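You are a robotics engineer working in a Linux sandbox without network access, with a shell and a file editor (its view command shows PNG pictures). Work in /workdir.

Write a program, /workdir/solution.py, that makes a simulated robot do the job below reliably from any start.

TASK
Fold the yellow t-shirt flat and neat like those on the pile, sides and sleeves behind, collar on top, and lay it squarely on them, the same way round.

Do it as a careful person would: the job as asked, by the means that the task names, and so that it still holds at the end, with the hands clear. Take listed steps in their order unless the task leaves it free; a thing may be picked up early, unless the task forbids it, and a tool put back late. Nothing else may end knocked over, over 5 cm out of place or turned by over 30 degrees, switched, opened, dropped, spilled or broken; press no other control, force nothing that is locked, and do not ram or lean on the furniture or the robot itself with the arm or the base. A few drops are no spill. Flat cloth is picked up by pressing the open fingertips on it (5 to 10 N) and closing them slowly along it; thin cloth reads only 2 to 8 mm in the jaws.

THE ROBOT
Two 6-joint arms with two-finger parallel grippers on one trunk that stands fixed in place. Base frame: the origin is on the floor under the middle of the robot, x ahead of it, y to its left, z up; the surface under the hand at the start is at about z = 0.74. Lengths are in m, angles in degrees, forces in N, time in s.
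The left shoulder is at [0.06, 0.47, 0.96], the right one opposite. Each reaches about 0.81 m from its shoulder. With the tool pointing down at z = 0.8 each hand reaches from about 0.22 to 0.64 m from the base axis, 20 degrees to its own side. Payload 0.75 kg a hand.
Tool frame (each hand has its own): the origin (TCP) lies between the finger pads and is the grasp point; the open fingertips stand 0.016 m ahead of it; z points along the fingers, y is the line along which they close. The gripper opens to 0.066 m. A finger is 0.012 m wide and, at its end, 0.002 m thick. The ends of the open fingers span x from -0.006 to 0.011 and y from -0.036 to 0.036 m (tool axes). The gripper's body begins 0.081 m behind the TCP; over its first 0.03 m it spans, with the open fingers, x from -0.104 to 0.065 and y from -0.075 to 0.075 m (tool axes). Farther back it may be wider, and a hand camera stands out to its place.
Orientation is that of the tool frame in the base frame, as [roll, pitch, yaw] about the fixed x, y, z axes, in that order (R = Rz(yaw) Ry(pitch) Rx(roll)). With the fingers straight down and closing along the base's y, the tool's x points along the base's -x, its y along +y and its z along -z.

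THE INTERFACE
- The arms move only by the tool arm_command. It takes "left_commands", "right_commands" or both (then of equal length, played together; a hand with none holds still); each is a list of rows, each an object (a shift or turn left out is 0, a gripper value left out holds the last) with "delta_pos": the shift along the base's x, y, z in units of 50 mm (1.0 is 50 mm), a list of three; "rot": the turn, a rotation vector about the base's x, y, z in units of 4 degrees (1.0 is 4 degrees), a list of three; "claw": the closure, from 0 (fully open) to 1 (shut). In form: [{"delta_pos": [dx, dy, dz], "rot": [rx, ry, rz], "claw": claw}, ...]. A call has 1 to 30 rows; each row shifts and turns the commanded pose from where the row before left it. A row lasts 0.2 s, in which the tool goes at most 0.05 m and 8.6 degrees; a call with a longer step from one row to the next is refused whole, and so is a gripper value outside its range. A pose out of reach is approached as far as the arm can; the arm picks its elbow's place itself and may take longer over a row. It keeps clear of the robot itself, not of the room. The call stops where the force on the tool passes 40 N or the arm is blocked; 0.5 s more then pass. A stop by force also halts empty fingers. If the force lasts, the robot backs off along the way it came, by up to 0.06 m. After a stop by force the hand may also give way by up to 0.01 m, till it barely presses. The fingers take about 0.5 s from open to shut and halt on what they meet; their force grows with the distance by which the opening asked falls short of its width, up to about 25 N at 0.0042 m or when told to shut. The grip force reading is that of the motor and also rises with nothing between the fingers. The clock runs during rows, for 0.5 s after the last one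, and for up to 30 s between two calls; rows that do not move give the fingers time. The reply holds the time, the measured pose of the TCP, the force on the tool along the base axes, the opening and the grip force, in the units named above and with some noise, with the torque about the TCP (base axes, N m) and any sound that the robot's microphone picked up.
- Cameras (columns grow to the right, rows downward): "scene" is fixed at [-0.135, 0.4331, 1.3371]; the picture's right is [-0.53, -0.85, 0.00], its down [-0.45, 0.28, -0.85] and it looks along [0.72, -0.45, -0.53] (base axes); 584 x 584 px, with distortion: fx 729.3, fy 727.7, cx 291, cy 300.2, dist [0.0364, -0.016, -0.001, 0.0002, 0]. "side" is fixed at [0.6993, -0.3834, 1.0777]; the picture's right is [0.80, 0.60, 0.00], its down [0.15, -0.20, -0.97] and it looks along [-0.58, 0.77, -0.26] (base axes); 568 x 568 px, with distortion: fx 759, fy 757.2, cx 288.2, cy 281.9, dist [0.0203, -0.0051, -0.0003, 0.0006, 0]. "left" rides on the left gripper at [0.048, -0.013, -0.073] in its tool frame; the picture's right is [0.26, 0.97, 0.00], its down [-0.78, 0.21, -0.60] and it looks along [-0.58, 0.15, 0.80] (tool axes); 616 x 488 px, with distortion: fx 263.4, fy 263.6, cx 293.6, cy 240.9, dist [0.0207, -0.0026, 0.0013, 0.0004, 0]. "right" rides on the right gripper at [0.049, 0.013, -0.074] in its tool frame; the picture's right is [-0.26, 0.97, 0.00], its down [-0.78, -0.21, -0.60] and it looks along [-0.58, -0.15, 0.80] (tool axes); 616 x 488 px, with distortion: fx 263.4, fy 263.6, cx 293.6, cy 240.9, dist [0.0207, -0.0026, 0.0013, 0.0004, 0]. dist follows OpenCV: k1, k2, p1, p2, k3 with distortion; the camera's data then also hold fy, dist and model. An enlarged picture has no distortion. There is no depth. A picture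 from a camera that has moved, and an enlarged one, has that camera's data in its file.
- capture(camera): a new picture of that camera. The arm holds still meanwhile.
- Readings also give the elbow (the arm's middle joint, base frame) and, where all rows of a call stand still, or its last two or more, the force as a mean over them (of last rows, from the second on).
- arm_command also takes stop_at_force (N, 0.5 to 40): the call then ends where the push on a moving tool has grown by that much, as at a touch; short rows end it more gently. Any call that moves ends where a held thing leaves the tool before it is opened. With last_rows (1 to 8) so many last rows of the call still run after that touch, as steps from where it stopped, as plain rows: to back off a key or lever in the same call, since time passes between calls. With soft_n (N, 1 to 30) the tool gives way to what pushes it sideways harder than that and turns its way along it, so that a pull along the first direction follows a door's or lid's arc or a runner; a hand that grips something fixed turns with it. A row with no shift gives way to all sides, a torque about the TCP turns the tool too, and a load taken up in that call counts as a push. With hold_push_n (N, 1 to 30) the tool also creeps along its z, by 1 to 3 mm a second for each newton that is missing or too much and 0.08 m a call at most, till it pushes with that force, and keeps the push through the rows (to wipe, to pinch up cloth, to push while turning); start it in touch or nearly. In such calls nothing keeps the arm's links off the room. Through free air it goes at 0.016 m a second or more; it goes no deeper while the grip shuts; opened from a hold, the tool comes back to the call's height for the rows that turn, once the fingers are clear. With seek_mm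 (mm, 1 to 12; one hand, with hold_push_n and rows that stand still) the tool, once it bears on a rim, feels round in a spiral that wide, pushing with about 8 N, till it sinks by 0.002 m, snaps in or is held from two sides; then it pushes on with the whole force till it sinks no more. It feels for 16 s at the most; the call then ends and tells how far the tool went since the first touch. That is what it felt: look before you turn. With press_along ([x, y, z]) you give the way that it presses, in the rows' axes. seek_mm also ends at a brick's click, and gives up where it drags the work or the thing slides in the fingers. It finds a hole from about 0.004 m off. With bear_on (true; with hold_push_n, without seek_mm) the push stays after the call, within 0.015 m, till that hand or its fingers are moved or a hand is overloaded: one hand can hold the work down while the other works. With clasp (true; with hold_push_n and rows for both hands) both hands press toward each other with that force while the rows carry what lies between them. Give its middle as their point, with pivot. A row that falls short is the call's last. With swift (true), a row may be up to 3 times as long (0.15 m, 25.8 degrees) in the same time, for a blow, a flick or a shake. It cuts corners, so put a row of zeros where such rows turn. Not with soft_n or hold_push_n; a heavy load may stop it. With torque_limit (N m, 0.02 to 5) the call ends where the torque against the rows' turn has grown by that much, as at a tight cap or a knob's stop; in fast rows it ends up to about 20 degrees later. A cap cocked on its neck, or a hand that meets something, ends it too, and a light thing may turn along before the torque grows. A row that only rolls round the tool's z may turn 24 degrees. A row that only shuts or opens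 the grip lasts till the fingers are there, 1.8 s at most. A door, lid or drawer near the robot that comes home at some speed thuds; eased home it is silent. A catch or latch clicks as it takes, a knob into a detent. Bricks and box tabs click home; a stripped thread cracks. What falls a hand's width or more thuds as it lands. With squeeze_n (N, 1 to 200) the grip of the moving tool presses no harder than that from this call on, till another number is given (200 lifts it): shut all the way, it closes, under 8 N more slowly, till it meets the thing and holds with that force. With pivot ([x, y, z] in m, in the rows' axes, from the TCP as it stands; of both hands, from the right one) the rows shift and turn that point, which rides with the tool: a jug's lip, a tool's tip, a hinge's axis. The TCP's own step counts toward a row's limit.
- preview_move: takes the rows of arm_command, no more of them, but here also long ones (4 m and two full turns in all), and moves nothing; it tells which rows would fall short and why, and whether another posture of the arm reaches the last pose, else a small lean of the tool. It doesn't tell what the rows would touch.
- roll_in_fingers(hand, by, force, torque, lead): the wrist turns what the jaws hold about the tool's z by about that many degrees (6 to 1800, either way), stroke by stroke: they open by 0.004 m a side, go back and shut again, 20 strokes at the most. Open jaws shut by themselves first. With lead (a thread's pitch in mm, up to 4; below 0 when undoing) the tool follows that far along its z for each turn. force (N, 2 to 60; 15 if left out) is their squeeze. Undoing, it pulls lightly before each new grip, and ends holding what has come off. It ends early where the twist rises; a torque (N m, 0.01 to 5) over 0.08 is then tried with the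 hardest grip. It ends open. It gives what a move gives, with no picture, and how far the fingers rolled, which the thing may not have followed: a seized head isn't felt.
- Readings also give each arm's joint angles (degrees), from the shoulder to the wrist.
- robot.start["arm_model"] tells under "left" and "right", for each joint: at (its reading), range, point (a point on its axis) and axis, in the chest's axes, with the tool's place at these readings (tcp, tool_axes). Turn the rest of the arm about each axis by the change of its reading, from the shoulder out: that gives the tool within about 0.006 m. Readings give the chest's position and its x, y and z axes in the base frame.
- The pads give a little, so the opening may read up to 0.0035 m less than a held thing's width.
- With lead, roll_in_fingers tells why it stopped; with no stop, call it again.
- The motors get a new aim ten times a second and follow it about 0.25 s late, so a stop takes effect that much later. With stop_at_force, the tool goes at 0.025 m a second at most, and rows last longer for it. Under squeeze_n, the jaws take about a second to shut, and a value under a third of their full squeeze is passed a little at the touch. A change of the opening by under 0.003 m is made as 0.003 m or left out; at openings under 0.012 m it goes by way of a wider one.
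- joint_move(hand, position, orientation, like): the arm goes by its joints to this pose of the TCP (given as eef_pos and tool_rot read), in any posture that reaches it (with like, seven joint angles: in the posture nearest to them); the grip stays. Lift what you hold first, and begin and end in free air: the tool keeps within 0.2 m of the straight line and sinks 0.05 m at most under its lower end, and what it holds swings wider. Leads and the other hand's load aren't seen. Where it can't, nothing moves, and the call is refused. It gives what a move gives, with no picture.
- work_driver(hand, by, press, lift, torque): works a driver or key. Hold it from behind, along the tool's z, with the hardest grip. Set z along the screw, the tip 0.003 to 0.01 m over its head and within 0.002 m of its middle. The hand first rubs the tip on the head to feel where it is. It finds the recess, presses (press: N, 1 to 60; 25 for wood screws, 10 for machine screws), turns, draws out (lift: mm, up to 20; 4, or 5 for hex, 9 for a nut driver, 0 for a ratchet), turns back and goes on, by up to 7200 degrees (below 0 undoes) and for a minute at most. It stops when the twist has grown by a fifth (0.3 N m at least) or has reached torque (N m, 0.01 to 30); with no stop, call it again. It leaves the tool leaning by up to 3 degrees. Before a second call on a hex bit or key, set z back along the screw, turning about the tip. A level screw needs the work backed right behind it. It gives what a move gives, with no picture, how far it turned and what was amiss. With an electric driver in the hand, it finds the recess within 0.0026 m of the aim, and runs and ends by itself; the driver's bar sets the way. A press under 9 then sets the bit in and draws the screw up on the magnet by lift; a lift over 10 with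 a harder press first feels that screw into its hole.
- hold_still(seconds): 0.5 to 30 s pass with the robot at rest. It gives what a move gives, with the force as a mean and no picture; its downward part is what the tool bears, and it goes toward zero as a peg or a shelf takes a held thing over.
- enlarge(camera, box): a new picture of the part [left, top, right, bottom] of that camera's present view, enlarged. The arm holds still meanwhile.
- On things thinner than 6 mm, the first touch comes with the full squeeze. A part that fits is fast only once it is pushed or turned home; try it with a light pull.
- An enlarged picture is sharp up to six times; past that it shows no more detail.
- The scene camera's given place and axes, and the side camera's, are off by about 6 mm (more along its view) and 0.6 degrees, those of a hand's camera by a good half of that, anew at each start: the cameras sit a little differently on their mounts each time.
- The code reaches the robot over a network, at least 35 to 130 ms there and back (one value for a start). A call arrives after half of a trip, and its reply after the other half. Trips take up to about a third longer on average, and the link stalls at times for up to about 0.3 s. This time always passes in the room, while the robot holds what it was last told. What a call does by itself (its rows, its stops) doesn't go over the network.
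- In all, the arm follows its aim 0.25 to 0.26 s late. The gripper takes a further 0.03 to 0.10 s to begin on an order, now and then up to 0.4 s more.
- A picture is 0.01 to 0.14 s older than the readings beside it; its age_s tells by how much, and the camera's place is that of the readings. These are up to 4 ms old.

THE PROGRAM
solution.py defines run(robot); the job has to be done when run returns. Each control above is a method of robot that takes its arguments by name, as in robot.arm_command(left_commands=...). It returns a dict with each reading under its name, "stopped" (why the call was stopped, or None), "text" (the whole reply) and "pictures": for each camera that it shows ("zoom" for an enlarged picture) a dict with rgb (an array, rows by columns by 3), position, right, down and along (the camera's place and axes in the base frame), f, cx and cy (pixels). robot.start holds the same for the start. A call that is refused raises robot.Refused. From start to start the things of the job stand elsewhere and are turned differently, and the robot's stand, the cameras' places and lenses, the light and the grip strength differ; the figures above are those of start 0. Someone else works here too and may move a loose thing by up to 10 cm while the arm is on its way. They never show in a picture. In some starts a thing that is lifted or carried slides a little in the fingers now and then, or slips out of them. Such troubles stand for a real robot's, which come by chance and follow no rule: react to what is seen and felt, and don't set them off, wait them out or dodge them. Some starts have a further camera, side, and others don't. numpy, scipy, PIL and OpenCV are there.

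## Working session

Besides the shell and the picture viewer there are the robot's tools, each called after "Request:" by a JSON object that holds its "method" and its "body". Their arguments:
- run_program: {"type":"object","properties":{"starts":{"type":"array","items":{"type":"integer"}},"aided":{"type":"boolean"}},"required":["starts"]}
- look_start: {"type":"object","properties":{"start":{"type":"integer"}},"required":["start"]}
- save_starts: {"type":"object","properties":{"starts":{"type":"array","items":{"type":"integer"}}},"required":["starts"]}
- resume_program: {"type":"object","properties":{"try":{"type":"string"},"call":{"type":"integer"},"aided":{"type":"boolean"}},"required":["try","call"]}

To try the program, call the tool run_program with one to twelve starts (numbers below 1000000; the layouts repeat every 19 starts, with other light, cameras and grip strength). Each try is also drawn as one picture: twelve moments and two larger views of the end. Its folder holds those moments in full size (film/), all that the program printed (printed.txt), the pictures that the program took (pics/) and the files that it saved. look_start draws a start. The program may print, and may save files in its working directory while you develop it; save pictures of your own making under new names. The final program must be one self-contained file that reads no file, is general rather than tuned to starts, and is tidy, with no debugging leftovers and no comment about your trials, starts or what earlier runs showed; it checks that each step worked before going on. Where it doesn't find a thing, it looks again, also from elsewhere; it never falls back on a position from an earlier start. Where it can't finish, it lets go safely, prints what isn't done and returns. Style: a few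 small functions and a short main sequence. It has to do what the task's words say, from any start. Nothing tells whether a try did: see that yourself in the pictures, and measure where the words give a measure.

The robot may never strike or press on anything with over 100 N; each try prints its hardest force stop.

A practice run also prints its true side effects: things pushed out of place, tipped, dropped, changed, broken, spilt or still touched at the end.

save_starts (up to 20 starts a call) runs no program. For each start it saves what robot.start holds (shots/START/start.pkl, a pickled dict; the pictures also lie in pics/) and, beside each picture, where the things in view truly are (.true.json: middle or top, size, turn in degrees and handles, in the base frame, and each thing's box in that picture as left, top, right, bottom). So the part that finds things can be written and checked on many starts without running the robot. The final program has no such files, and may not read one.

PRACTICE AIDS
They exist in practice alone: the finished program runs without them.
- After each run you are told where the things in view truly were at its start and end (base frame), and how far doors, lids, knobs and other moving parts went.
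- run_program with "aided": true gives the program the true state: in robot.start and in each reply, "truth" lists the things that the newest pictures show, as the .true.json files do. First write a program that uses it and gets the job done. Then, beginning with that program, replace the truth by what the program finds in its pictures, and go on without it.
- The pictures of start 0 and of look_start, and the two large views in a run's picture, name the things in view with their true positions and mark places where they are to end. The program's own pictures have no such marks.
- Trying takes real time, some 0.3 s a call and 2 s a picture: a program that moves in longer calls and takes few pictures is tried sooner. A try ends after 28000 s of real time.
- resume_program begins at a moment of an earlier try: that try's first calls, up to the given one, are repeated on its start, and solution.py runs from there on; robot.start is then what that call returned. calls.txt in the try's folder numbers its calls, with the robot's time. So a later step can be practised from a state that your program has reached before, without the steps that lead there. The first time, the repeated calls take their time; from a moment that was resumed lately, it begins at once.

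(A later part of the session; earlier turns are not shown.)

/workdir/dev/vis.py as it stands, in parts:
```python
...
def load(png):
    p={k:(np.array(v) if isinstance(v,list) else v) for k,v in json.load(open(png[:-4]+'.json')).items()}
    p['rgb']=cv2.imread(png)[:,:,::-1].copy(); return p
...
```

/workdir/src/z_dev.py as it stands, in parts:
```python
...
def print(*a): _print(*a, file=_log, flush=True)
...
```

```bash
cd /workdir; cat src/y1.py; cat src/z_dev.py; cat dev/fake.py
```

```text
def variants(n):
    S=[2,7,8,11,13,15,18,0,4,5,10,17]; i=S.index(n) if n in S else 0
    return dict(bite=[0.045,0.06][i%2],force=[6,10][i//2%2],span=[0.147,0.147,0.12][i%3],path=i//4%3,ush=[0.395,0.405][i//6],z=i//3%2)
SNAP=('hang1','hang2','turn2')
MID=0.212
def fit_half(patch, heading):
    points = patch.edge[::2]
    def misfit(x):
        uv = Frame(x, x[2]).local(points)
        return np.maximum(outside(uv), x[3] - uv[:, 0])
    guess = Frame(patch.centre, heading)
    x = np.r_[guess.at(guess.local(points)[:, 0].max() - LENGTH, 0)[:2], heading, MID]
    for soft in (0.01, 0.002):
        x = least_squares(misfit, x, x_scale=[0.01, 0.01, 2, 0.01], loss="cauchy", f_scale=soft).x
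    return Frame(x, x[2]), x[3]

def find_half(arms, heading):
    patch, _ = find(arms, "yellow", 0.005)
    shirt, fold = fit_half(patch, heading)
    note("half", shirt=shirt, fold=fold, patch=patch)
    return shirt, fold, patch

def dev_run(robot):
    arms = Arms(robot)
    shirt, patch = find_open_shirt(arms, [])
    span = V['span']
    pinch(arms, both(shirt, MID, span, 0.003, -90, 0, 8), patch, 0.045, 6, 0)
    goal = Frame((0.33, 0.08), 0)
    def key(frame, u, height, tip=0): return both(frame, u, span + 0.002, height, -90, tip, 8)
    arms.move(key(shirt, MID + 0.03, 0.13), key(goal, 0.24, [0.27, 0.27, 0.235][V['path']]), step=0.04)
    note('hang1', widths=[arms.width(h) for h in HANDS], z=[arms.place(h)[2] for h in HANDS])
    path = [((0.23, 0.225), (0.03, 0.042)), ((0.22, 0.205), (0.13, 0.155), (0.03, 0.05)), ((0.2, 0.19), (0.12, 0.14), (0.03, 0.05))][V['path']]
    arms.move(*[key(goal, u, h, 10) for u, h in path], key(goal, 0, 0.012, 10), step=0.03)
    let_go(arms, HANDS, 0.025, -0.012 * goal.axes[0])
    shirt, fold, patch = find_half(arms, 0)
    drag(arms, patch, shirt.shifted(0.33, 0), Frame((0.47, 0.08), -90), {"left": (-0.06, 0.11), "right": (0.04, -0.11)}, {"left": 20, "right": 20}, 0.03)
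    shirt, fold, patch = find_half(arms, -90)
    ends = {"left": fold + 0.02, "right": V['ush']}
    def line(frame, v, height, tip=0, taut=0.002):
        return {h: in_reach(h, pose(frame.at(u - SIDE[h] * taut, v, height), frame.heading, np.array([SIDE[h] * 10, tip]) @ frame.axes), frame.axes[1]) for h, u in ends.items()}
    pinch(arms, line(shirt, -FOLD, 0.005, 0, 0), patch, V['bite'], V['force'], 0)
    goal = Frame((0.43, 0), -90).shifted(-0.33, 0)
    arms.move(line(shirt, -FOLD + 0.03, 0.15), line(goal, -0.08, 0.38), step=0.04)
    note('hang2', widths=[arms.width(h) for h in HANDS], z=[arms.place(h)[2] for h in HANDS])
    if V['z']: arms.move(line(goal, -0.07, 0.33), line(goal, 0.02, 0.245), line(goal, 0.11, 0.17), step=0.03)
    else: arms.move(line(goal, -0.07, 0.335), line(goal, 0.095, 0.175), step=0.03)
    note('turn2', widths=[arms.width(h) for h in HANDS], z=[arms.place(h)[2] for h in HANDS])
    arms.move(line(goal, 0.05, 0.13, 10), line(goal, -0.055, 0.05, 15), line(goal, -0.085, 0.018, 15), step=0.03)
    let_go(arms, HANDS, 0.03, -0.015 * goal.axes[1])
    find_box(arms, "yellow", 0.016, -90)
    for cam in ('scene', 'side'):
        if cam in robot.start['pictures']: cv2.imwrite('cam_%s_99_end.jpg' % cam, robot.capture(camera=cam)['pictures'][cam]['rgb'][:, :, ::-1])


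# ================================================================ dev hooks
import time, pickle, traceback
np.set_printoptions(precision=4, suppress=True, linewidth=200)
V = {}
STARTS = {(-0.135, 0.433, 1.337): 0, (0.104, -0.346, 1.463): 1, (0.295, 0.436, 1.262): 2, (0.626, 0.333, 1.431): 3, (0.745, -0.169, 1.359): 4, (0.698, 0.015, 1.47): 5, (0.296, 0.51, 1.328): 6, (-0.202, 0.481, 1.74): 7, (0.699, -0.052, 1.463): 8, (-0.073, 0.449, 1.241): 9, (0.745, 0.256, 1.363): 10, (0.75, 0.187, 1.454): 11, (0.647, 0.498, 1.273): 12, (0.768, 0.128, 1.384): 13, (-0.015, 0.282, 1.442): 14, (0.724, 0.203, 1.372): 15, (-0.164, -0.468, 1.236): 16, (0.592, 0.421, 1.353): 17, (0.786, 0.131, 1.397): 18, (-0.153, 0.357, 1.328): 19, (0.739, 0.252, 1.375): 20, (0.647, 0.19, 1.41): 21, (0.741, -0.275, 1.35): 22, (0.729, -0.186, 1.401): 23, (0.671, -0.462, 1.378): 24, (0.709, -0.184, 1.435): 25, (0.696, 0.234, 1.448): 26, (0.739, -0.128, 1.428): 27, (0.63, 0.427, 1.291): 28, (0.698, -0.374, 1.247): 29, (0.63, -0.318, 1.339): 30, (0.32, 0.558, 1.271): 31, (0.763, 0.085, 1.392): 32, (0.61, -0.315, 1.464): 33, (0.697, 0.106, 1.44): 34, (-0.019, -0.347, 1.444): 35, (-0.086, 0.422, 1.265): 36, (0.638, 0.364, 1.422): 37, (0.087, -0.34, 1.39): 38}
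_log = open('log.txt', 'w')
_print = print
def print(*a): _print(*a, file=_log, flush=True)
DEV = {'n': 0, 'calls': 0, 'short': []}
_vi, _pi, _ai, _send = View.__init__, Patch.__init__, Arms.__init__, Arms.send
class Spy:
    def __init__(s, robot): s.robot = robot; s.start = robot.start
    def __getattr__(s, k):
        f = getattr(s.robot, k)
        def g(**kw):
            r = f(**kw); DEV['calls'] += 1; DEV['last'] = r
            if 'truth' in r and r['truth']: DEV['truth'] = r['truth']
            if k == 'arm_command':
                for l in r['text'].split('\n'):
                    if l.strip() and not l.startswith(('t:', 'left_', 'right_', 'chest', 'left joints', 'right joints', 'pictures', 'truth')): print('   NOTE', l[:240])
            return r
        return g
def _view(s, arms, hand):
    _vi(s, arms, hand); s.rgb = DEV['last']['pictures'][hand]['rgb']
def _patch(s, arms, views, colour, height):
    _pi(s, arms, views, colour, height); s.views = views
def _arms(s, robot):
    _ai(s, Spy(robot)); DEV['arms'] = s
View.__init__, Patch.__init__, Arms.__init__ = _view, _patch, _arms
def ortho(patch, frame, half, res=0.001):
    arms = DEV['arms']; u, v = np.meshgrid(np.arange(half, -half, -res), np.arange(half, -half, -res), indexing='ij')
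    X = np.dstack([frame.origin + np.dstack([u, v]) @ frame.axes, u * 0 + TABLE + patch.height])
    acc = np.zeros(u.shape + (3,)); W = np.zeros(u.shape) + 1e-12
    for w in patch.views:
        place, F = w.camera(arms.error[w.hand]); d = X - place; c = d @ F.T; a = c[..., :2] / np.maximum(c[..., 2:], 1e-3)
        r2 = np.minimum((a * a).sum(2), 4)[..., None]; px = np.clip(a * (1 + w.dist[0] * r2 + w.dist[1] * r2 * r2) * w.lens[[0, 1], [0, 1]] + w.lens[:2, 2], -9, 9999).astype(np.float32)
        ok = cv2.erode((w.colour['yellow'] | w.colour['red'] | w.other['red'] | (w.rgb.max(2) > 90)).astype(np.uint8), np.ones((3, 3)))
        k = cv2.remap(ok.astype(np.float32), px, None, cv2.INTER_LINEAR) ** 8 * (d[..., 2] ** 2 / (d * d).sum(2)) ** 24
        acc += k[..., None] * cv2.remap(w.rgb, px, None, cv2.INTER_CUBIC); W += k
    return (acc / W[..., None]).clip(0, 255).astype(np.uint8)[:, :, ::-1].copy()
def fmt(v):
    if isinstance(v, Frame): return '(%.3f %.3f %.1f)' % (*v.origin, v.heading)
    if isinstance(v, dict): return fmt(list(v.values()))
    return str(np.round(np.array(v, float), 4).tolist()).replace(' ', '')
SNAP = ('hem up', 'hem over', 'parcel up', 'above pile', 'pile mid', 'on pile')
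def note(tag, patch=None, **k):
    arms = DEV['arms']; DEV['n'] += 1
    print('#%d t%.0f %s:' % (DEV['calls'], arms.now['t'], tag), *['%s=%s' % (a, fmt(b)) for a, b in k.items()])
    if tag == 'open': print('   ERR', fmt(arms.error))
    if patch is not None:
        small = tag in ('pile', 'parcel', 'result'); half, res = (0.16, 0.0008) if small else (0.3, 0.0015)
        f = Frame(patch.centre, k['shirt'].heading + (180 if tag == 'parcel' else 0)); im = ortho(patch, f, half, res)
        for q in ((half - f.local(patch.edge[::3])) / res).astype(int):
            if 0 <= q.min() and q.max() < len(im): im[q[0], q[1]] = (255, 255, 0)
        cv2.imwrite('map_%02d_%s.png' % (DEV['n'], tag.replace(' ', '_')), im)
    if tag in SNAP:
        for cam in ('scene', 'side'):
            if cam in arms.robot.start['pictures']: cv2.imwrite('cam_%s_%02d_%s.jpg' % (cam, DEV['n'], tag.replace(' ', '_')), arms.robot.capture(camera=cam)['pictures'][cam]['rgb'][:, :, ::-1])
    if tag in HAND_SNAP:
        for cam in HANDS: cv2.imwrite('cam_%s_%02d_%s.jpg' % (cam, DEV['n'], tag.replace(' ', '_')), arms.robot.capture(camera=cam)['pictures'][cam]['rgb'][30:330, 150:450, ::-1])
    for t in DEV.get('truth', []):
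        if 'yellow' in t['name'] and (patch is not None and patch.colour == 'yellow' or tag in SNAP): print('   TRUE', fmt(t['own_corners'][:2]), 'gap %.3f' % np.linalg.norm(np.subtract(*t['own_corners'][:2])), 'sl', fmt(t['own_corners'][2:]), 'neck', fmt(t['neck']), 'top', t['top_z'])
    if tag in ('pile', 'result'): print('   PILE', [(t['centre'][:2], t['yaw'] + 90) for t in DEV.get('truth', []) if 'folded' in t['name']])
HAND_SNAP = ()
_run = run
def run(robot):
    t0 = time.time()
    try: DEV['start'] = STARTS.get(tuple(round(float(x), 3) for x in robot.start['pictures']['scene']['position']))
    except Exception: DEV['start'] = None
    if 'variants' in globals(): V.update(variants(DEV['start']))
    print('V', V)
    try: (dev_run if 'dev_run' in globals() else _run)(robot)
    except Exception as e: print(traceback.format_exc()[-1500:]); _print('EXC', repr(e)[:100])
    print('wall %.0f' % (time.time() - t0))
import sys,pickle,runpy,os,numpy as np,cv2,json
from scipy.spatial.transform import Rotation as Rot
import ik
os.makedirs('/tmp/fk',exist_ok=True); os.chdir('/tmp/fk')
g=runpy.run_path('/workdir/solution.py'); g=g['run'].__globals__; Frame=g['Frame']; O=g['OUTLINE']
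class Fake:
    class Refused(Exception): pass
    def __init__(s,n):
        S=s.start=pickle.load(open(f'/workdir/shots/{n}/start.pkl','rb')); s.S=dict(S); s.t=0; S['pictures']={k:S['pictures'][k] for k in ('left','right','scene')}
        s.p={h:np.array(S[h+'_eef_pos']) for h in g['HANDS']}; s.R={h:Rot.from_euler('xyz',S[h+'_tool_rot'],degrees=True) for h in s.p}; s.R0=dict(s.R); s.p0=dict(s.p)
        s.q={h:np.array(S[h+'_joint angles'])[ik.J] for h in s.p}; s.w={h:0.066 for h in s.p}; s.Q={h:[] for h in s.p}
        T={t['name']:t for c in ('scene','side','left','right') if os.path.exists(f'/workdir/shots/{n}/pics/000_{c}.true.json') for t in json.load(open(f'/workdir/shots/{n}/pics/000_{c}.true.json'))['things']}
        y=T['yellow t-shirt']; oc=np.array(y['own_corners']); hem=(oc[0]+oc[1])/2; s.shape(Frame(hem,g['heading_of'](y['neck']-hem)))
        r=T.get('folded red t-shirt',{'centre':[0.5,-0.4],'yaw':-90}); s.pile=Frame(r['centre'],[v for k,v in r.items() if 'yaw' in k or 'turn' in k][0]+90)
    def shape(s,F,a=1,b=1,c=-1,z=0.003): s.sh=(F,a,b,c,z)
    def arm_command(s,**k):
        n=0
        for h in s.p:
            for r in k.get(h+'_commands',[]):
                d=np.array(r.get('delta_pos',[0,0,0]))*0.05; w=np.array(r.get('rot',[0,0,0]))*4; assert np.linalg.norm(d)<=0.05 and np.linalg.norm(w)<=8.6
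                s.p[h]=s.p[h]+d; s.R[h]=Rot.from_rotvec(w,degrees=True)*s.R[h]
                if 'claw' in r: assert 0<=r['claw']<=1; s.w[h]=max(0.0045,0.066*(1-r['claw']))
                s.q[h],e=ik.ik(h,s.p[h],s.R[h],s.q[h]); s.Q[h].append(s.q[h])
                if e>0.002 or (s.q[h]<[-175,-104,2,-175,-105,-175]).any() or (s.q[h]>[175,70,178,175,126,175]).any(): print('   IK',getattr(s,'tag',''),h,s.p[h].round(3),s.q[h].round(0),round(e,3))
                if s.q[h][4]<14 and os.environ.get('SING'): print('   SING',getattr(s,'tag',''),h,s.p[h].round(3),s.q[h].round(0))
            n=max(n,len(k.get(h+'_commands',[])))
        assert 1<=n<=30; json.dumps(k); s.t+=0.2*n+0.6; o=dict(t=s.t,stopped=None,text='')
        for h in s.p: o.update({h+'_eef_pos':s.p[h].tolist(),h+'_tool_rot':s.R[h].as_euler('xyz',degrees=True).tolist(),h+'_wrist_force':[0,0,9],h+'_grip_width':s.w[h],h+'_joint angles':np.insert(s.q[h],2,0).tolist()})
        return o
    def capture(s,camera):
        h=camera; P=dict(s.start['pictures'][h]); T=s.R[h]*s.R0[h].inv(); P['position']=s.p[h]+T.apply(P['position']-s.p0[h]); P['dist']=np.zeros(5)
        for k in ('right','down','along'): P[k]=T.apply(P[k])
        r,c=np.indices((488,616)); D=((c-P['cx'])/P['f'])[...,None]*P['right']+((r-P['cy'])/P['f'])[...,None]*P['down']+P['along']
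        im=np.zeros((488,616,3),np.uint8)+np.uint8([125,80,50])
        for (F,a,b,c0,z),col in (((s.pile.shifted(-0.3355,0),0.0945,0.0945,0.221,0.036),(180,60,55)),(s.sh,(215,160,50))):
            uv=F.local(P['position']+D*((0.74+z-P['position'][2])/np.minimum(D[...,2:],-0.05)))
            m=np.zeros((600,600),np.uint8); cv2.fillPoly(m,[((O+[0.05,0.3])*1000).astype(np.int32)],1); px=((uv+[0.05,0.3])*1000).astype(np.float32)
            im[(cv2.remap(m,px,None,0)>0)&(uv[...,1]>-a)&(uv[...,1]<b)&(uv[...,0]>c0)]=col
        P['rgb']=im; return {'pictures':{h:P}}
g['SNAP']=(); rb=Fake(int(sys.argv[1])); note0=g['note']; drag0=g['drag']; on=[0]
def drag(arms,patch,start,goal,*a,**k):
    drag0(arms,patch,start,goal,*a,**k); F=rb.sh[0]; o=goal.at(*start.local(F.origin)); rb.shape(Frame(o,F.heading+goal.heading-start.heading),*rb.sh[1:])
def note(tag,**k):
    note0(tag,**k); F=rb.sh[0]; rb.tag=tag
    if tag=='laid': rb.shape(g['LAID'].shifted(-0.212,0.082),0.09)
    if tag=='over': rb.shape(F,0.09,0.09)
    if tag=='hem over': rb.shape(F.shifted(-0.097,0),0.09,0.09,0.222,0.012)
    if tag=='hang1': rb.shape(Frame((0.33-0.212,0.08),0),1,1,0.212)
    if tag=='turn2': rb.shape(Frame((0.43,0),-90).shifted(-0.33,0),0.09,0.09,0.212,0.016)
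    if tag=='push': on.append(k['goal'])
    if tag=='slid' and len(on)>1: rb.pile=on.pop()
    if tag=='on pile': on[0]=1
    if on[0]: rb.shape(rb.pile.shifted(-0.3375,0),0.097,0.097,0.22,0.058)
g['note']=note; g['drag']=drag
g['run'](rb)
for h in rb.Q: print(h,np.min(rb.Q[h],0).round(0),np.max(rb.Q[h],0).round(0),'t',round(rb.t))
```

```bash
cd /workdir; ls runs | tail -15; ls runs/$(ls runs | tail -1) | head -30; cat dev/show.py dev/maps.py dev/ik.py dev/mkres.py
```

```text
026_start5
026_start7
026_start8
027_start0
027_start10
027_start11
027_start13
027_start15
027_start17
027_start18
027_start2
027_start4
027_start5
027_start7
027_start8
calls.txt
cam_scene_03_hang1.jpg
cam_scene_08_hang2.jpg
cam_scene_09_turn2.jpg
cam_scene_99_end.jpg
cam_side_03_hang1.jpg
cam_side_08_hang2.jpg
cam_side_09_turn2.jpg
cam_side_99_end.jpg
film
film.png
log.txt
map_01_open.png
map_04_half.png
map_06_half.png
map_10_result.png
pics
printed.txt
solution.py
import cv2,glob,numpy as np,sys
size=int(sys.argv[1]); c=int(sys.argv[2]); fs=[f for p in sys.argv[3:] for f in sorted(glob.glob('/workdir/runs/'+p))]
I=[]
for f in fs:
    im=cv2.resize(cv2.imread(f),(size,size),interpolation=cv2.INTER_AREA); cv2.putText(im,f.split('start')[1][:-4].replace('/map_',' ').replace('/cam_',' '),(3,12),0,0.42,(0,255,0),1); I.append(im)
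I+=[I[0]*0]*(-len(I)%c)
cv2.imwrite('/workdir/pics/m.png',np.vstack([np.hstack(I[i:i+c]) for i in range(0,len(I),c)]))
# usage: maps.py run pattern[,pattern] size [starts] [T]
import sys,glob,cv2,numpy as np,os
runs=sorted(glob.glob('/workdir/runs/'+sys.argv[1]+'_*'),key=lambda p:int(p.split('start')[1])); size=int(sys.argv[3])
if len(sys.argv)>4 and sys.argv[4]!='-': runs=[r for r in runs if r.split('start')[1] in sys.argv[4].split(',')]
R=[]
for r in runs:
    ims=[]
    for pat in sys.argv[2].split(','):
        pat,_,i=pat.partition(':'); fs=sorted(glob.glob(r+'/*'+pat+'*.*g'))
        if i: fs=fs[int(i):][:1]
        for f in fs or [None]:
            im=cv2.resize(cv2.imread(f),(size,size),interpolation=cv2.INTER_AREA) if f else np.zeros((size,size,3),np.uint8)
            cv2.putText(im,r.split('start')[1]+' '+(os.path.basename(f)[4:-4] if f else ''),(3,12),0,0.42,(0,255,0),1); ims.append(im)
    R.append(ims)
n=max(map(len,R)); R=[r+[r[0]*0]*(n-len(r)) for r in R]
if n==1 and len(R)>4:
    c=4; F=[r[0] for r in R]; F+=[F[0]*0]*(-len(F)%c); M=np.vstack([np.hstack(F[i:i+c]) for i in range(0,len(F),c)])
elif len(R)>n: M=np.hstack([np.vstack(r) for r in R])
else: M=np.vstack([np.hstack(r) for r in R])
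cv2.imwrite('/workdir/pics/m.png',M); print(M.shape)
import pickle, numpy as np
from lib0 import *
M=pickle.load(open('/workdir/shots/0/start.pkl','rb'))['arm_model']
J=[0,1,3,4,5,6]
def fk(h,q):
    m=M[h]; R=Rot.identity(); t=np.zeros(3); ax=[];pt=[]
    for j,qq in zip(J,q):
        a=R.apply(m['axis'][j]); p=R.apply(m['point'][j])+t; ax.append(a); pt.append(p)
        r=Rot.from_rotvec(a/np.linalg.norm(a)*np.radians(qq-m['at'][j])); R=r*R; t=r.apply(t-p)+p
    return R.apply(m['tcp'])+t+[0,0,0.96], R*Rot.from_matrix(np.array(m['tool_axes']).T), np.array(ax), np.array(pt)+[0,0,0.96]
def ik(h,p,R,q=None):
    q=np.array([M[h]['at'][j] for j in J] if q is None else q,float)
    for _ in range(200):
        P,Q,ax,pt=fk(h,q); e=np.r_[p-P,0.2*(R*Q.inv()).as_rotvec()]
        if np.linalg.norm(e)<2e-4: break
        Jm=np.vstack([np.cross(ax,P-pt).T,0.2*ax.T]); d=np.degrees(np.linalg.solve(Jm.T@Jm+1e-5*np.eye(6),Jm.T@e))
        q+=d*min(1,8/np.abs(d).max())
    return q,np.linalg.norm(e)
if __name__=='__main__':
    q=None
    for p,t in [((0.38,-0.1,0.76),20),((0.38,-0.12,0.82),35),((0.37,-0.2,0.83),45),((0.37,-0.3,0.83),45),((0.36,-0.42,0.81),45),((0.23,-0.65,0.81),45),((0.5,-0.61,0.81),45)]:
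        q,e=ik('right',np.array(p),ori(0,t,90),q); print(p,t,q.round(0),round(e,4))
# usage: mkres.py run:start:call ...  -> src/res.py
import sys,re,pickle,os
R={}
for a in sys.argv[1:]:
    run,s,c=a.split(':'); d=f'/workdir/runs/{run}_start{s}'
    l=[l for l in open(d+'/calls.txt') if l.split()[0]==c][0].split(); t=float(l[1]); assert l[3]=='arm_command',l
    err=eval(re.findall(r'ERR (\S+)',open(d+'/log.txt').read())[-1])
    side=any('side' in f for f in os.listdir(d)+os.listdir(d+'/pics')); R[t]=(int(s),err,side)
M=pickle.load(open('/workdir/shots/1/start.pkl','rb'))['arm_model']; M={h:{k:M[h][k] for k in ('at','axis')} for h in ('left','right')}
open('/workdir/src/res.py','w').write('RES=%r\nMODEL=%r\n'%(R,M)+'''
def resumed(robot):
    t=min(RES,key=lambda t:abs(t-robot.start['t'])); s,err,side=RES[t]; print('resumed',s,t,robot.start['t'],list(robot.start['pictures']))
    robot.start.setdefault('arm_model',MODEL); robot.start['pictures'].setdefault('scene',None)
    if side: robot.start['pictures'].setdefault('side',None)
    arms=Arms(robot); arms.error=dict(zip(HANDS,np.array(err))); print('   ERR',fmt(arms.error))
    for h in HANDS: arms.settle(h)
    V.update(variants(s)); print('V',V)
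    return arms
''')
print({t:(v[0],v[2]) for t,v in R.items()})
```

```bash
cd /workdir; python dev/show.py 330 4 '027_start*/map_10_result.png'; cp pics/m.png pics/m1.png;  python dev/show.py 420 4 '027_start2/cam_side*' '027_start7/cam_s*' ; cat runs/027_start2/log.txt | cut -c1-220
```

```text
V {'bite': 0.045, 'force': 6, 'span': 0.147, 'path': 0, 'ush': 0.395, 'z': 0}
#12 t8 open: shirt=(0.227 -0.046 -8.0) misfit=0.0022 error=0.003
   ERR [[-0.0059,-0.0183,-0.0568,-0.0,0.0003,-0.0013,-0.0025,-0.0011,-0.0032,-0.0031],[0.0146,-0.0058,0.0103,-0.0328,-0.0003,0.0013,-0.0006,0.0008,0.0017,0.0061]]
   TRUE [[0.254,0.119,0.742],[0.203,-0.21,0.742]] gap 0.333 sl [[0.532,-0.348,0.743],[0.609,0.151,0.743]] neck [0.658,-0.112,0.742] top 0.749
#20 t21 pinch: widths=[0.0034,0.0042] miss=[[0.0027,-0.0009,0.0015],[0.0009,0.0003,-0.0015]]
#21 t24 hang1: widths=[0.0033,0.004] z=[0.9846,0.9972]
   TRUE [[0.548,0.24,0.804],[0.559,-0.083,0.804]] gap 0.323 sl [[0.534,-0.108,0.859],[0.547,0.253,0.829]] neck [0.576,0.059,0.781] top 1.008
#35 t36 half: shirt=(0.103 0.072 0.4) fold=0.2076
   TRUE [[0.491,0.253,0.742],[0.509,-0.075,0.742]] gap 0.328 sl [[0.421,-0.114,0.741],[0.435,0.271,0.741]] neck [0.539,0.068,0.742] top 0.772
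#43 t48 slid: z=[0.7452,0.7418] f=[[-1.1,1.2,5.0],[-3.0,-7.3,6.3]]
#53 t56 half: shirt=(0.445 0.406 -85.3) fold=0.207
   TRUE [[0.655,0.03,0.742],[0.328,-0.01,0.741]] gap 0.329 sl [[0.281,0.076,0.741],[0.675,0.1,0.741]] neck [0.474,-0.03,0.742] top 0.771
#62 t70 pinch: widths=[0.0072,0.0067] miss=[[0.0022,-0.0033,0.0002],[0.0026,0.0053,-0.0034]]
#63 t73 hang2: widths=[0.0043,0.0065] z=[1.1144,1.1002]
   TRUE [[0.329,-0.056,0.843],[0.344,-0.073,1.056]] gap 0.214 sl [[0.316,0.006,0.975],[0.372,-0.029,0.786]] neck [0.355,-0.106,1.039] top 1.129
#66 t76 turn2: widths=[0.0043,0.0065] z=[0.9081,0.9052]
   TRUE [[0.419,-0.074,0.761],[0.515,-0.078,0.86]] gap 0.138 sl [[0.484,-0.003,0.775],[0.385,-0.046,0.741]] neck [0.531,-0.113,0.848] top 0.924
#80 t89 result: shirt=(0.413 0.006 -87.9) length=0.2318 width=0.171
   TRUE [[0.394,-0.071,0.742],[0.383,-0.076,0.746]] gap 0.013 sl [[0.456,-0.004,0.753],[0.378,-0.046,0.741]] neck [0.409,-0.108,0.742] top 0.777
   PILE []
wall 1232
```

View /workdir/pics/m1.png

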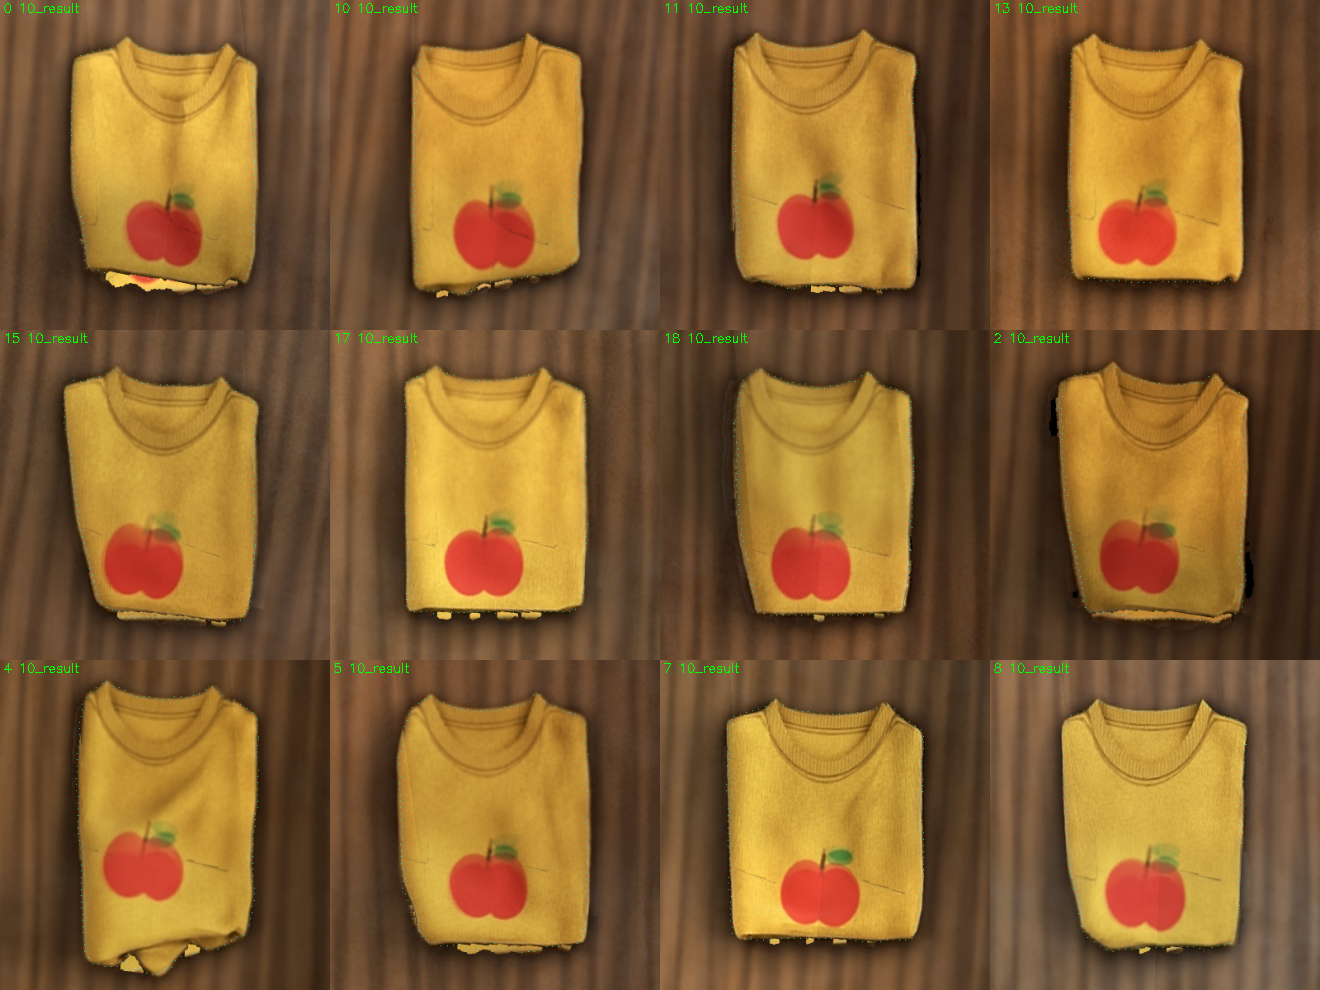

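View /workdir/pics/m.png

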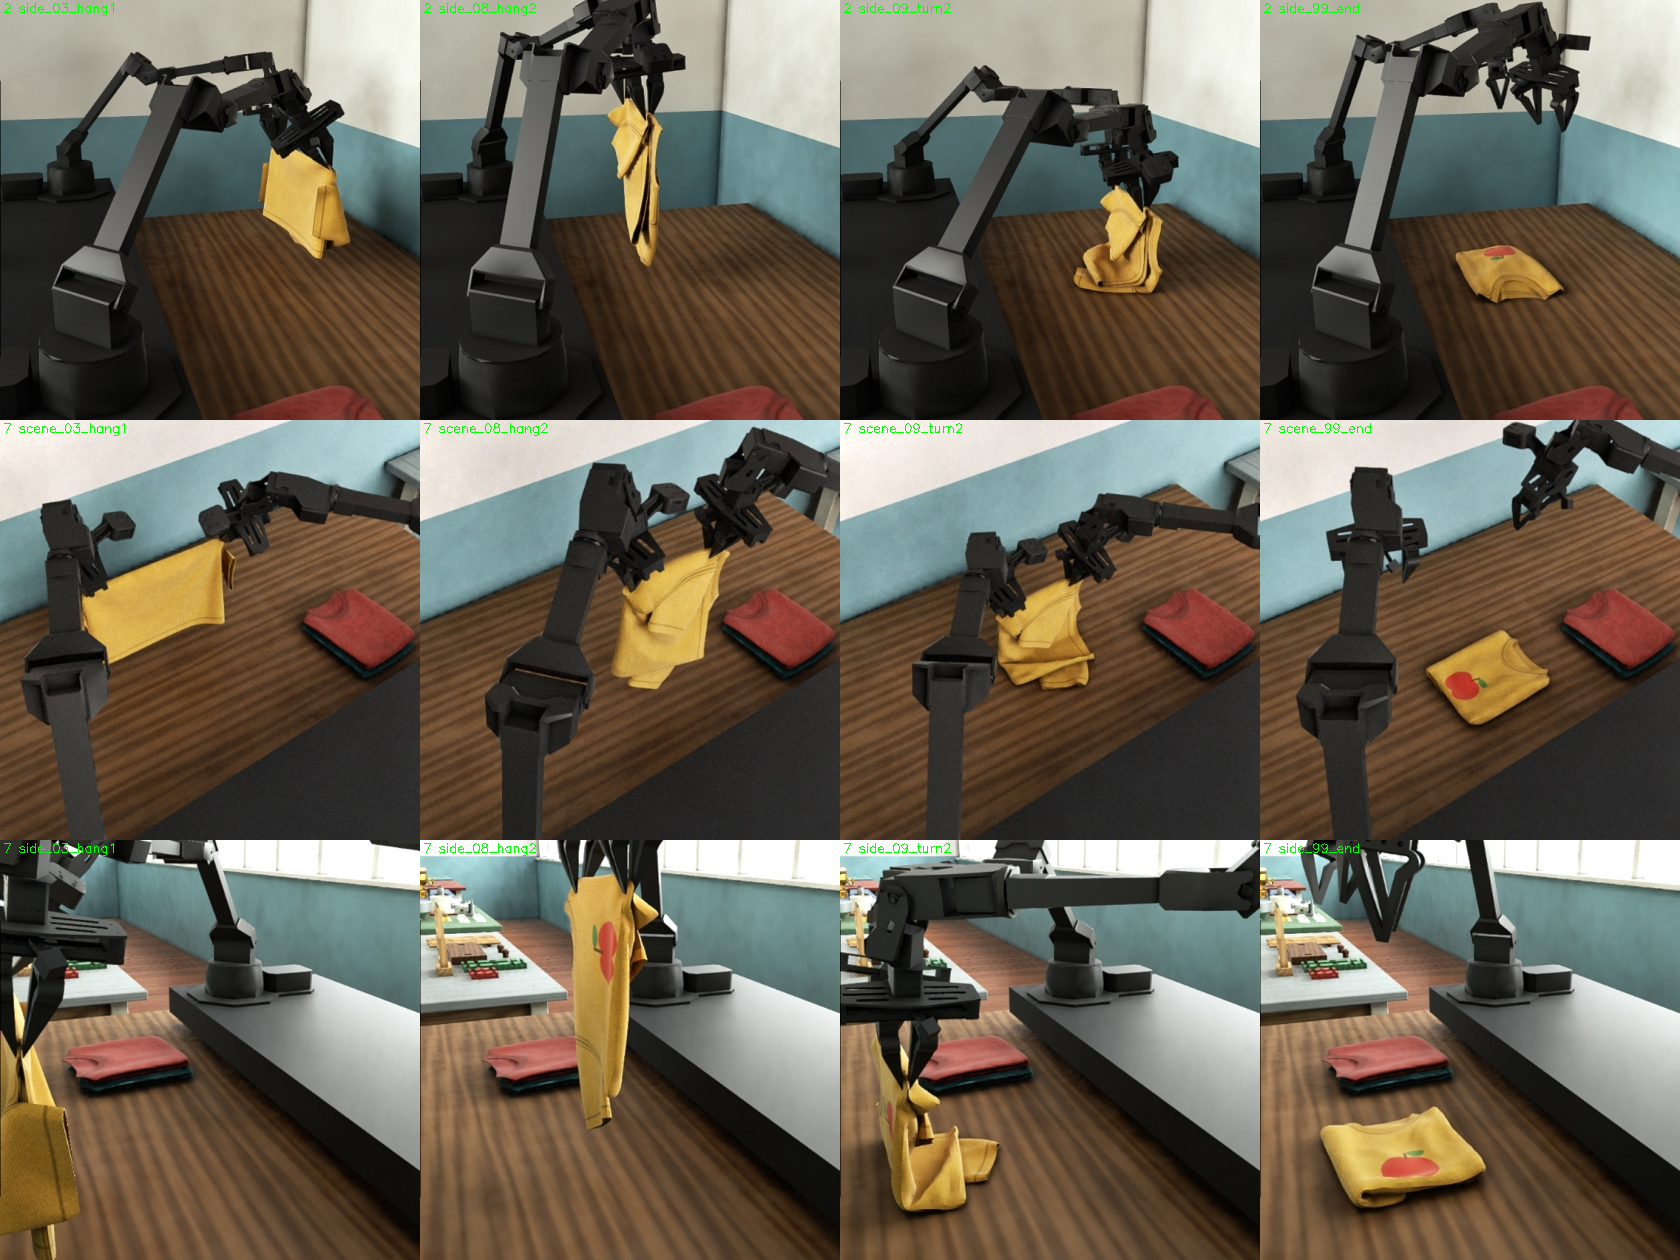

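```bash
cd /workdir; for s in 0 4 7 18 5; do echo == $s; grep -E "PILE|push|pile:|slid|result|EXC|Interrupted" runs/026_start$s/log.txt | tail -14 | cut -c1-200; done; grep -l -i "pile" dev/e*.py src/x*.py
```

```text
== 0
#20 t20 slid: z=[0.7443,0.7422] f=[[7.2,-1.4,6.5],[3.3,7.5,6.7]]
    raise Interrupted("the fingers missed the cloth")
<run_path>.Interrupted: the fingers missed the cloth
== 4
   PILE [([0.359, -0.238], 6.0), ([0.365, -0.234], 6.0)]
#191 t216 above pile: widths=[0.002,0.0] miss=[[-0.0006,-0.002,-0.0078],[0.0001,0.0003,-0.0013]]
#197 t221 on pile: widths=[0.002,0.0] miss=[[-0.0004,0.0014,-0.0087],[-0.0002,0.0005,0.0022]]
#208 t232 result: shirt=(0.374 -0.149 -16.8) length=0.2221 width=0.1481
   PILE [([0.359, -0.238], 6.0), ([0.365, -0.234], 6.0)]
#217 t245 result: shirt=(0.373 -0.148 -17.3) length=0.2255 width=0.1481
   PILE [([0.359, -0.238], 6.0), ([0.365, -0.234], 6.0)]
#217 t245 push: axis=[-0.0,-1.0] far=0.2076 slant=0.5 turn=37.3695 spot=[-0.0674,0.0945] goal=(0.479 -0.350 20.0)
    near = push(arms, patch, pile, goal)
  File "solution.py", line 480, in push
    slide(arms, patch, [key(pile, 0.03)] + [key(frame, 0) for frame in frames] + [key(frames[-1], 0.035)], OPEN)
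  File "solution.py", line 441, in slide
    raise Interrupted("the shirt has been moved")
<run_path>.Interrupted: the shirt has been moved
== 7
   PILE [([0.344, -0.204], 6.0), ([0.344, -0.203], 5.0)]
#175 t211 above pile: widths=[0.0024,0.0] miss=[[0.0013,0.0011,-0.0065],[-0.0005,0.0004,0.0]]
#181 t216 on pile: widths=[0.0022,0.0] miss=[[0.0031,0.0009,-0.0003],[0.001,0.0005,0.0047]]
#192 t228 result: shirt=(0.371 -0.123 -40.8) length=0.1878 width=0.1776
   PILE [([0.344, -0.204], 6.0), ([0.344, -0.203], 5.0)]
#201 t242 result: shirt=(0.371 -0.123 -38.7) length=0.1897 width=0.1768
   PILE [([0.344, -0.204], 6.0), ([0.344, -0.203], 5.0)]
#201 t242 push: axis=[-0.0,-1.0] far=0.1956 slant=0.213 turn=35.21 spot=[-0.0402,0.0945] goal=(0.340 -0.317 -3.4)
    near = push(arms, patch, pile, goal)
  File "solution.py", line 480, in push
    slide(arms, patch, [key(pile, 0.03)] + [key(frame, 0) for frame in frames] + [key(frames[-1], 0.035)], OPEN)
  File "solution.py", line 441, in slide
    raise Interrupted(self.now["stopped"] or "a pose was out of reach")
<run_path>.Interrupted: a pose was out of reach
== 18
#20 t19 slid: z=[0.7435,0.7413] f=[[6.4,-1.4,5.8],[2.9,7.0,6.4]]
#92 t118 slid: z=[0.7498,0.7465] f=[[-2.2,6.2,6.3],[-2.5,-2.9,5.4]]
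    raise Interrupted(self.now["stopped"] or "a pose was out of reach")
<run_path>.Interrupted: stopped in row 1 (left hand): the force on the tool passed its limit at 40 N (the readings are from after the stop); the commanded pose is now the measured one
== 5
   PILE [([0.356, -0.222], 6.0), ([0.361, -0.221], 5.0)]
#189 t227 above pile: widths=[0.0,0.0042] miss=[[0.001,-0.0004,-0.0046],[-0.0022,0.0005,-0.0023]]
#195 t232 on pile: widths=[0.0,0.0042] miss=[[0.0016,-0.0011,0.0051],[0.0008,0.0013,0.0014]]
#206 t244 result: shirt=(0.373 -0.273 8.4) length=0.2561 width=0.1215
   PILE [([0.356, -0.222], 6.0), ([0.361, -0.221], 5.0)]
#215 t257 result: shirt=(0.372 -0.269 5.2) length=0.2594 width=0.1189
   PILE [([0.356, -0.222], 6.0), ([0.361, -0.221], 5.0)]
#215 t257 push: axis=[-0.0,-1.0] far=0.2476 slant=0.35 turn=4.178 spot=[-0.035,0.0945] goal=(0.489 -0.504 9.3)
    near = push(arms, patch, pile, goal)
  File "solution.py", line 480, in push
    slide(arms, patch, [key(pile, 0.03)] + [key(frame, 0) for frame in frames] + [key(frames[-1], 0.035)], OPEN)
  File "solution.py", line 441, in slide
    raise Interrupted(self.now["stopped"] or "a pose was out of reach")
<run_path>.Interrupted: stopped in row 2 (right hand): the force on the tool passed its limit at 40 N (the readings are from after the stop); the commanded pose is now the measured one
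src/x1.py
```

```bash
cd /workdir; for r in runs/02[0-6]_*; do if grep -q "push:" $r/log.txt 2>/dev/null; then echo == $r; grep -E "PILE|push:|pile:" $r/log.txt | grep -v -E "on pile|above" | head -7 | cut -c1-130; fi; done | head -90; python - <<'E'
import json
t=json.load(open('/workdir/shots/0/pics/000_scene.true.json'))
for x in t['things']: print({k:v for k,v in x.items() if k!='box'})
E
```

```text
== runs/026_start10
#140 t175 pile: shirt=(0.330 -0.407 3.8) length=0.2081 width=0.1754
   PILE [([0.33, -0.399], 4.0), ([0.331, -0.394], 1.0)]
#140 t175 push: axis=[0.0,1.0] far=0.1949 slant=-0.188 turn=-0.8321 spot=[-0.0182,-0.0945] goal=(0.355 -0.210 3.0)
== runs/026_start11
#133 t155 pile: shirt=(0.424 -0.304 17.3) length=0.2103 width=0.178
   PILE [([0.43, -0.306], 18.0), ([0.428, -0.3], 15.0)]
#133 t155 push: axis=[0.0,1.0] far=0.1261 slant=0.35 turn=-14.3274 spot=[0.0204,-0.0945] goal=(0.359 -0.188 3.0)
== runs/026_start17
#142 t173 pile: shirt=(0.496 -0.393 14.8) length=0.2072 width=0.1743
   PILE [([0.502, -0.394], 14.0), ([0.501, -0.385], 11.0)]
#142 t173 push: axis=[0.0,1.0] far=0.2179 slant=0.35 turn=-11.8217 spot=[0.027,-0.0945] goal=(0.387 -0.189 3.0)
#154 t190 pile: shirt=(0.421 -0.204 3.2) length=0.2074 width=0.1736
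   PILE [([0.424, -0.204], 2.0), ([0.427, -0.205], 2.0)]
#154 t190 push: axis=[-1.0,-0.0] far=0.0657 slant=-0.21 turn=-0.1633 spot=[0.1145,-0.0243] goal=(0.355 -0.194 3.0)
#168 t205 pile: shirt=(0.367 -0.210 5.0) length=0.2091 width=0.1738
== runs/026_start2
#139 t163 pile: shirt=(0.337 -0.560 8.0) length=0.2098 width=0.1749
   PILE [([0.335, -0.563], 6.0), ([0.335, -0.556], 4.0)]
#139 t163 push: axis=[0.0,1.0] far=0.3471 slant=-0.1482 turn=-5.0053 spot=[-0.0156,-0.0945] goal=(0.355 -0.210 3.0)
== runs/026_start4
#139 t163 pile: shirt=(0.503 -0.345 27.4) length=0.2049 width=0.1726
   PILE [([0.516, -0.344], 27.0), ([0.512, -0.345], 24.0)]
#139 t163 push: axis=[0.0,1.0] far=0.1531 slant=0.5 turn=-24.4272 spot=[0.0294,-0.0945] goal=(0.390 -0.218 3.0)
#154 t181 pile: shirt=(0.421 -0.233 2.8) length=0.2071 width=0.1728
   PILE [([0.431, -0.232], 2.0), ([0.434, -0.232], 2.0)]
#154 t181 push: axis=[-1.0,-0.0] far=0.066 slant=-0.1534 turn=0.1783 spot=[0.1145,-0.0173] goal=(0.355 -0.227 3.0)
#167 t195 pile: shirt=(0.350 -0.240 6.8) length=0.2076 width=0.1738
== runs/026_start5
#137 t169 pile: shirt=(0.515 -0.500 9.3) length=0.2069 width=0.1737
   PILE [([0.525, -0.506], 9.0), ([0.524, -0.498], 6.0)]
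#137 t169 push: axis=[0.0,1.0] far=0.3049 slant=0.35 turn=-6.3401 spot=[0.0308,-0.0945] goal=(0.376 -0.209 3.0)
#152 t190 pile: shirt=(0.386 -0.210 6.7) length=0.2093 width=0.1746
   PILE [([0.395, -0.215], 7.0), ([0.402, -0.213], 6.0)]
#152 t190 push: axis=[-1.0,-0.0] far=0.0314 slant=-0.0666 turn=-3.7257 spot=[0.1145,-0.0209] goal=(0.355 -0.211 3.0)
#166 t205 pile: shirt=(0.348 -0.217 5.9) length=0.2099 width=0.1745
== runs/026_start7
#138 t171 pile: shirt=(0.353 -0.322 4.5) length=0.2071 width=0.1732
   PILE [([0.358, -0.32], 5.0), ([0.358, -0.315], 2.0)]
#138 t171 push: axis=[0.0,1.0] far=0.1258 slant=-0.0809 turn=-1.4756 spot=[-0.009,-0.0945] goal=(0.355 -0.196 3.0)
#151 t188 pile: shirt=(0.341 -0.204 5.7) length=0.2068 width=0.1728
   PILE [([0.344, -0.204], 6.0), ([0.344, -0.203], 5.0)]
   PILE [([0.344, -0.204], 6.0), ([0.344, -0.203], 5.0)]
   PILE [([0.344, -0.204], 6.0), ([0.344, -0.203], 5.0)]
== runs/026_start8
#126 t150 pile: shirt=(0.385 -0.383 32.5) length=0.2089 width=0.1764
   PILE [([0.384, -0.378], 32.0), ([0.379, -0.379], 29.0)]
#126 t150 push: axis=[0.0,1.0] far=0.1801 slant=-0.1427 turn=-29.4998 spot=[-0.0318,-0.0945] goal=(0.355 -0.206 3.0)
#142 t170 pile: shirt=(0.360 -0.220 4.3) length=0.2079 width=0.1749
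   PILE [([0.357, -0.216], 3.0), ([0.356, -0.216], 3.0)]
   PILE [([0.357, -0.216], 3.0), ([0.356, -0.216], 3.0)]
   PILE [([0.357, -0.217], 4.0), ([0.356, -0.216], 3.0)]
{'name': 'yellow t-shirt', 'centre': [0.449, 0.121, 0.742], 'corners': [[0.547, -0.139, 0.743], [0.58, 0.365, 0.743], [0.229, 0.302, 0.742], [0.207, -0.03, 0.742]], 'top_z': 0.748, 'own_corners': [[0.229, 0.302, 0.742], [0.207, -0.03, 0.742], [0.547, -0.139, 0.743], [0.58, 0.365, 0.743]], 'lies_open': 1.0, 'neck': [0.652, 0.107, 0.742]}
```

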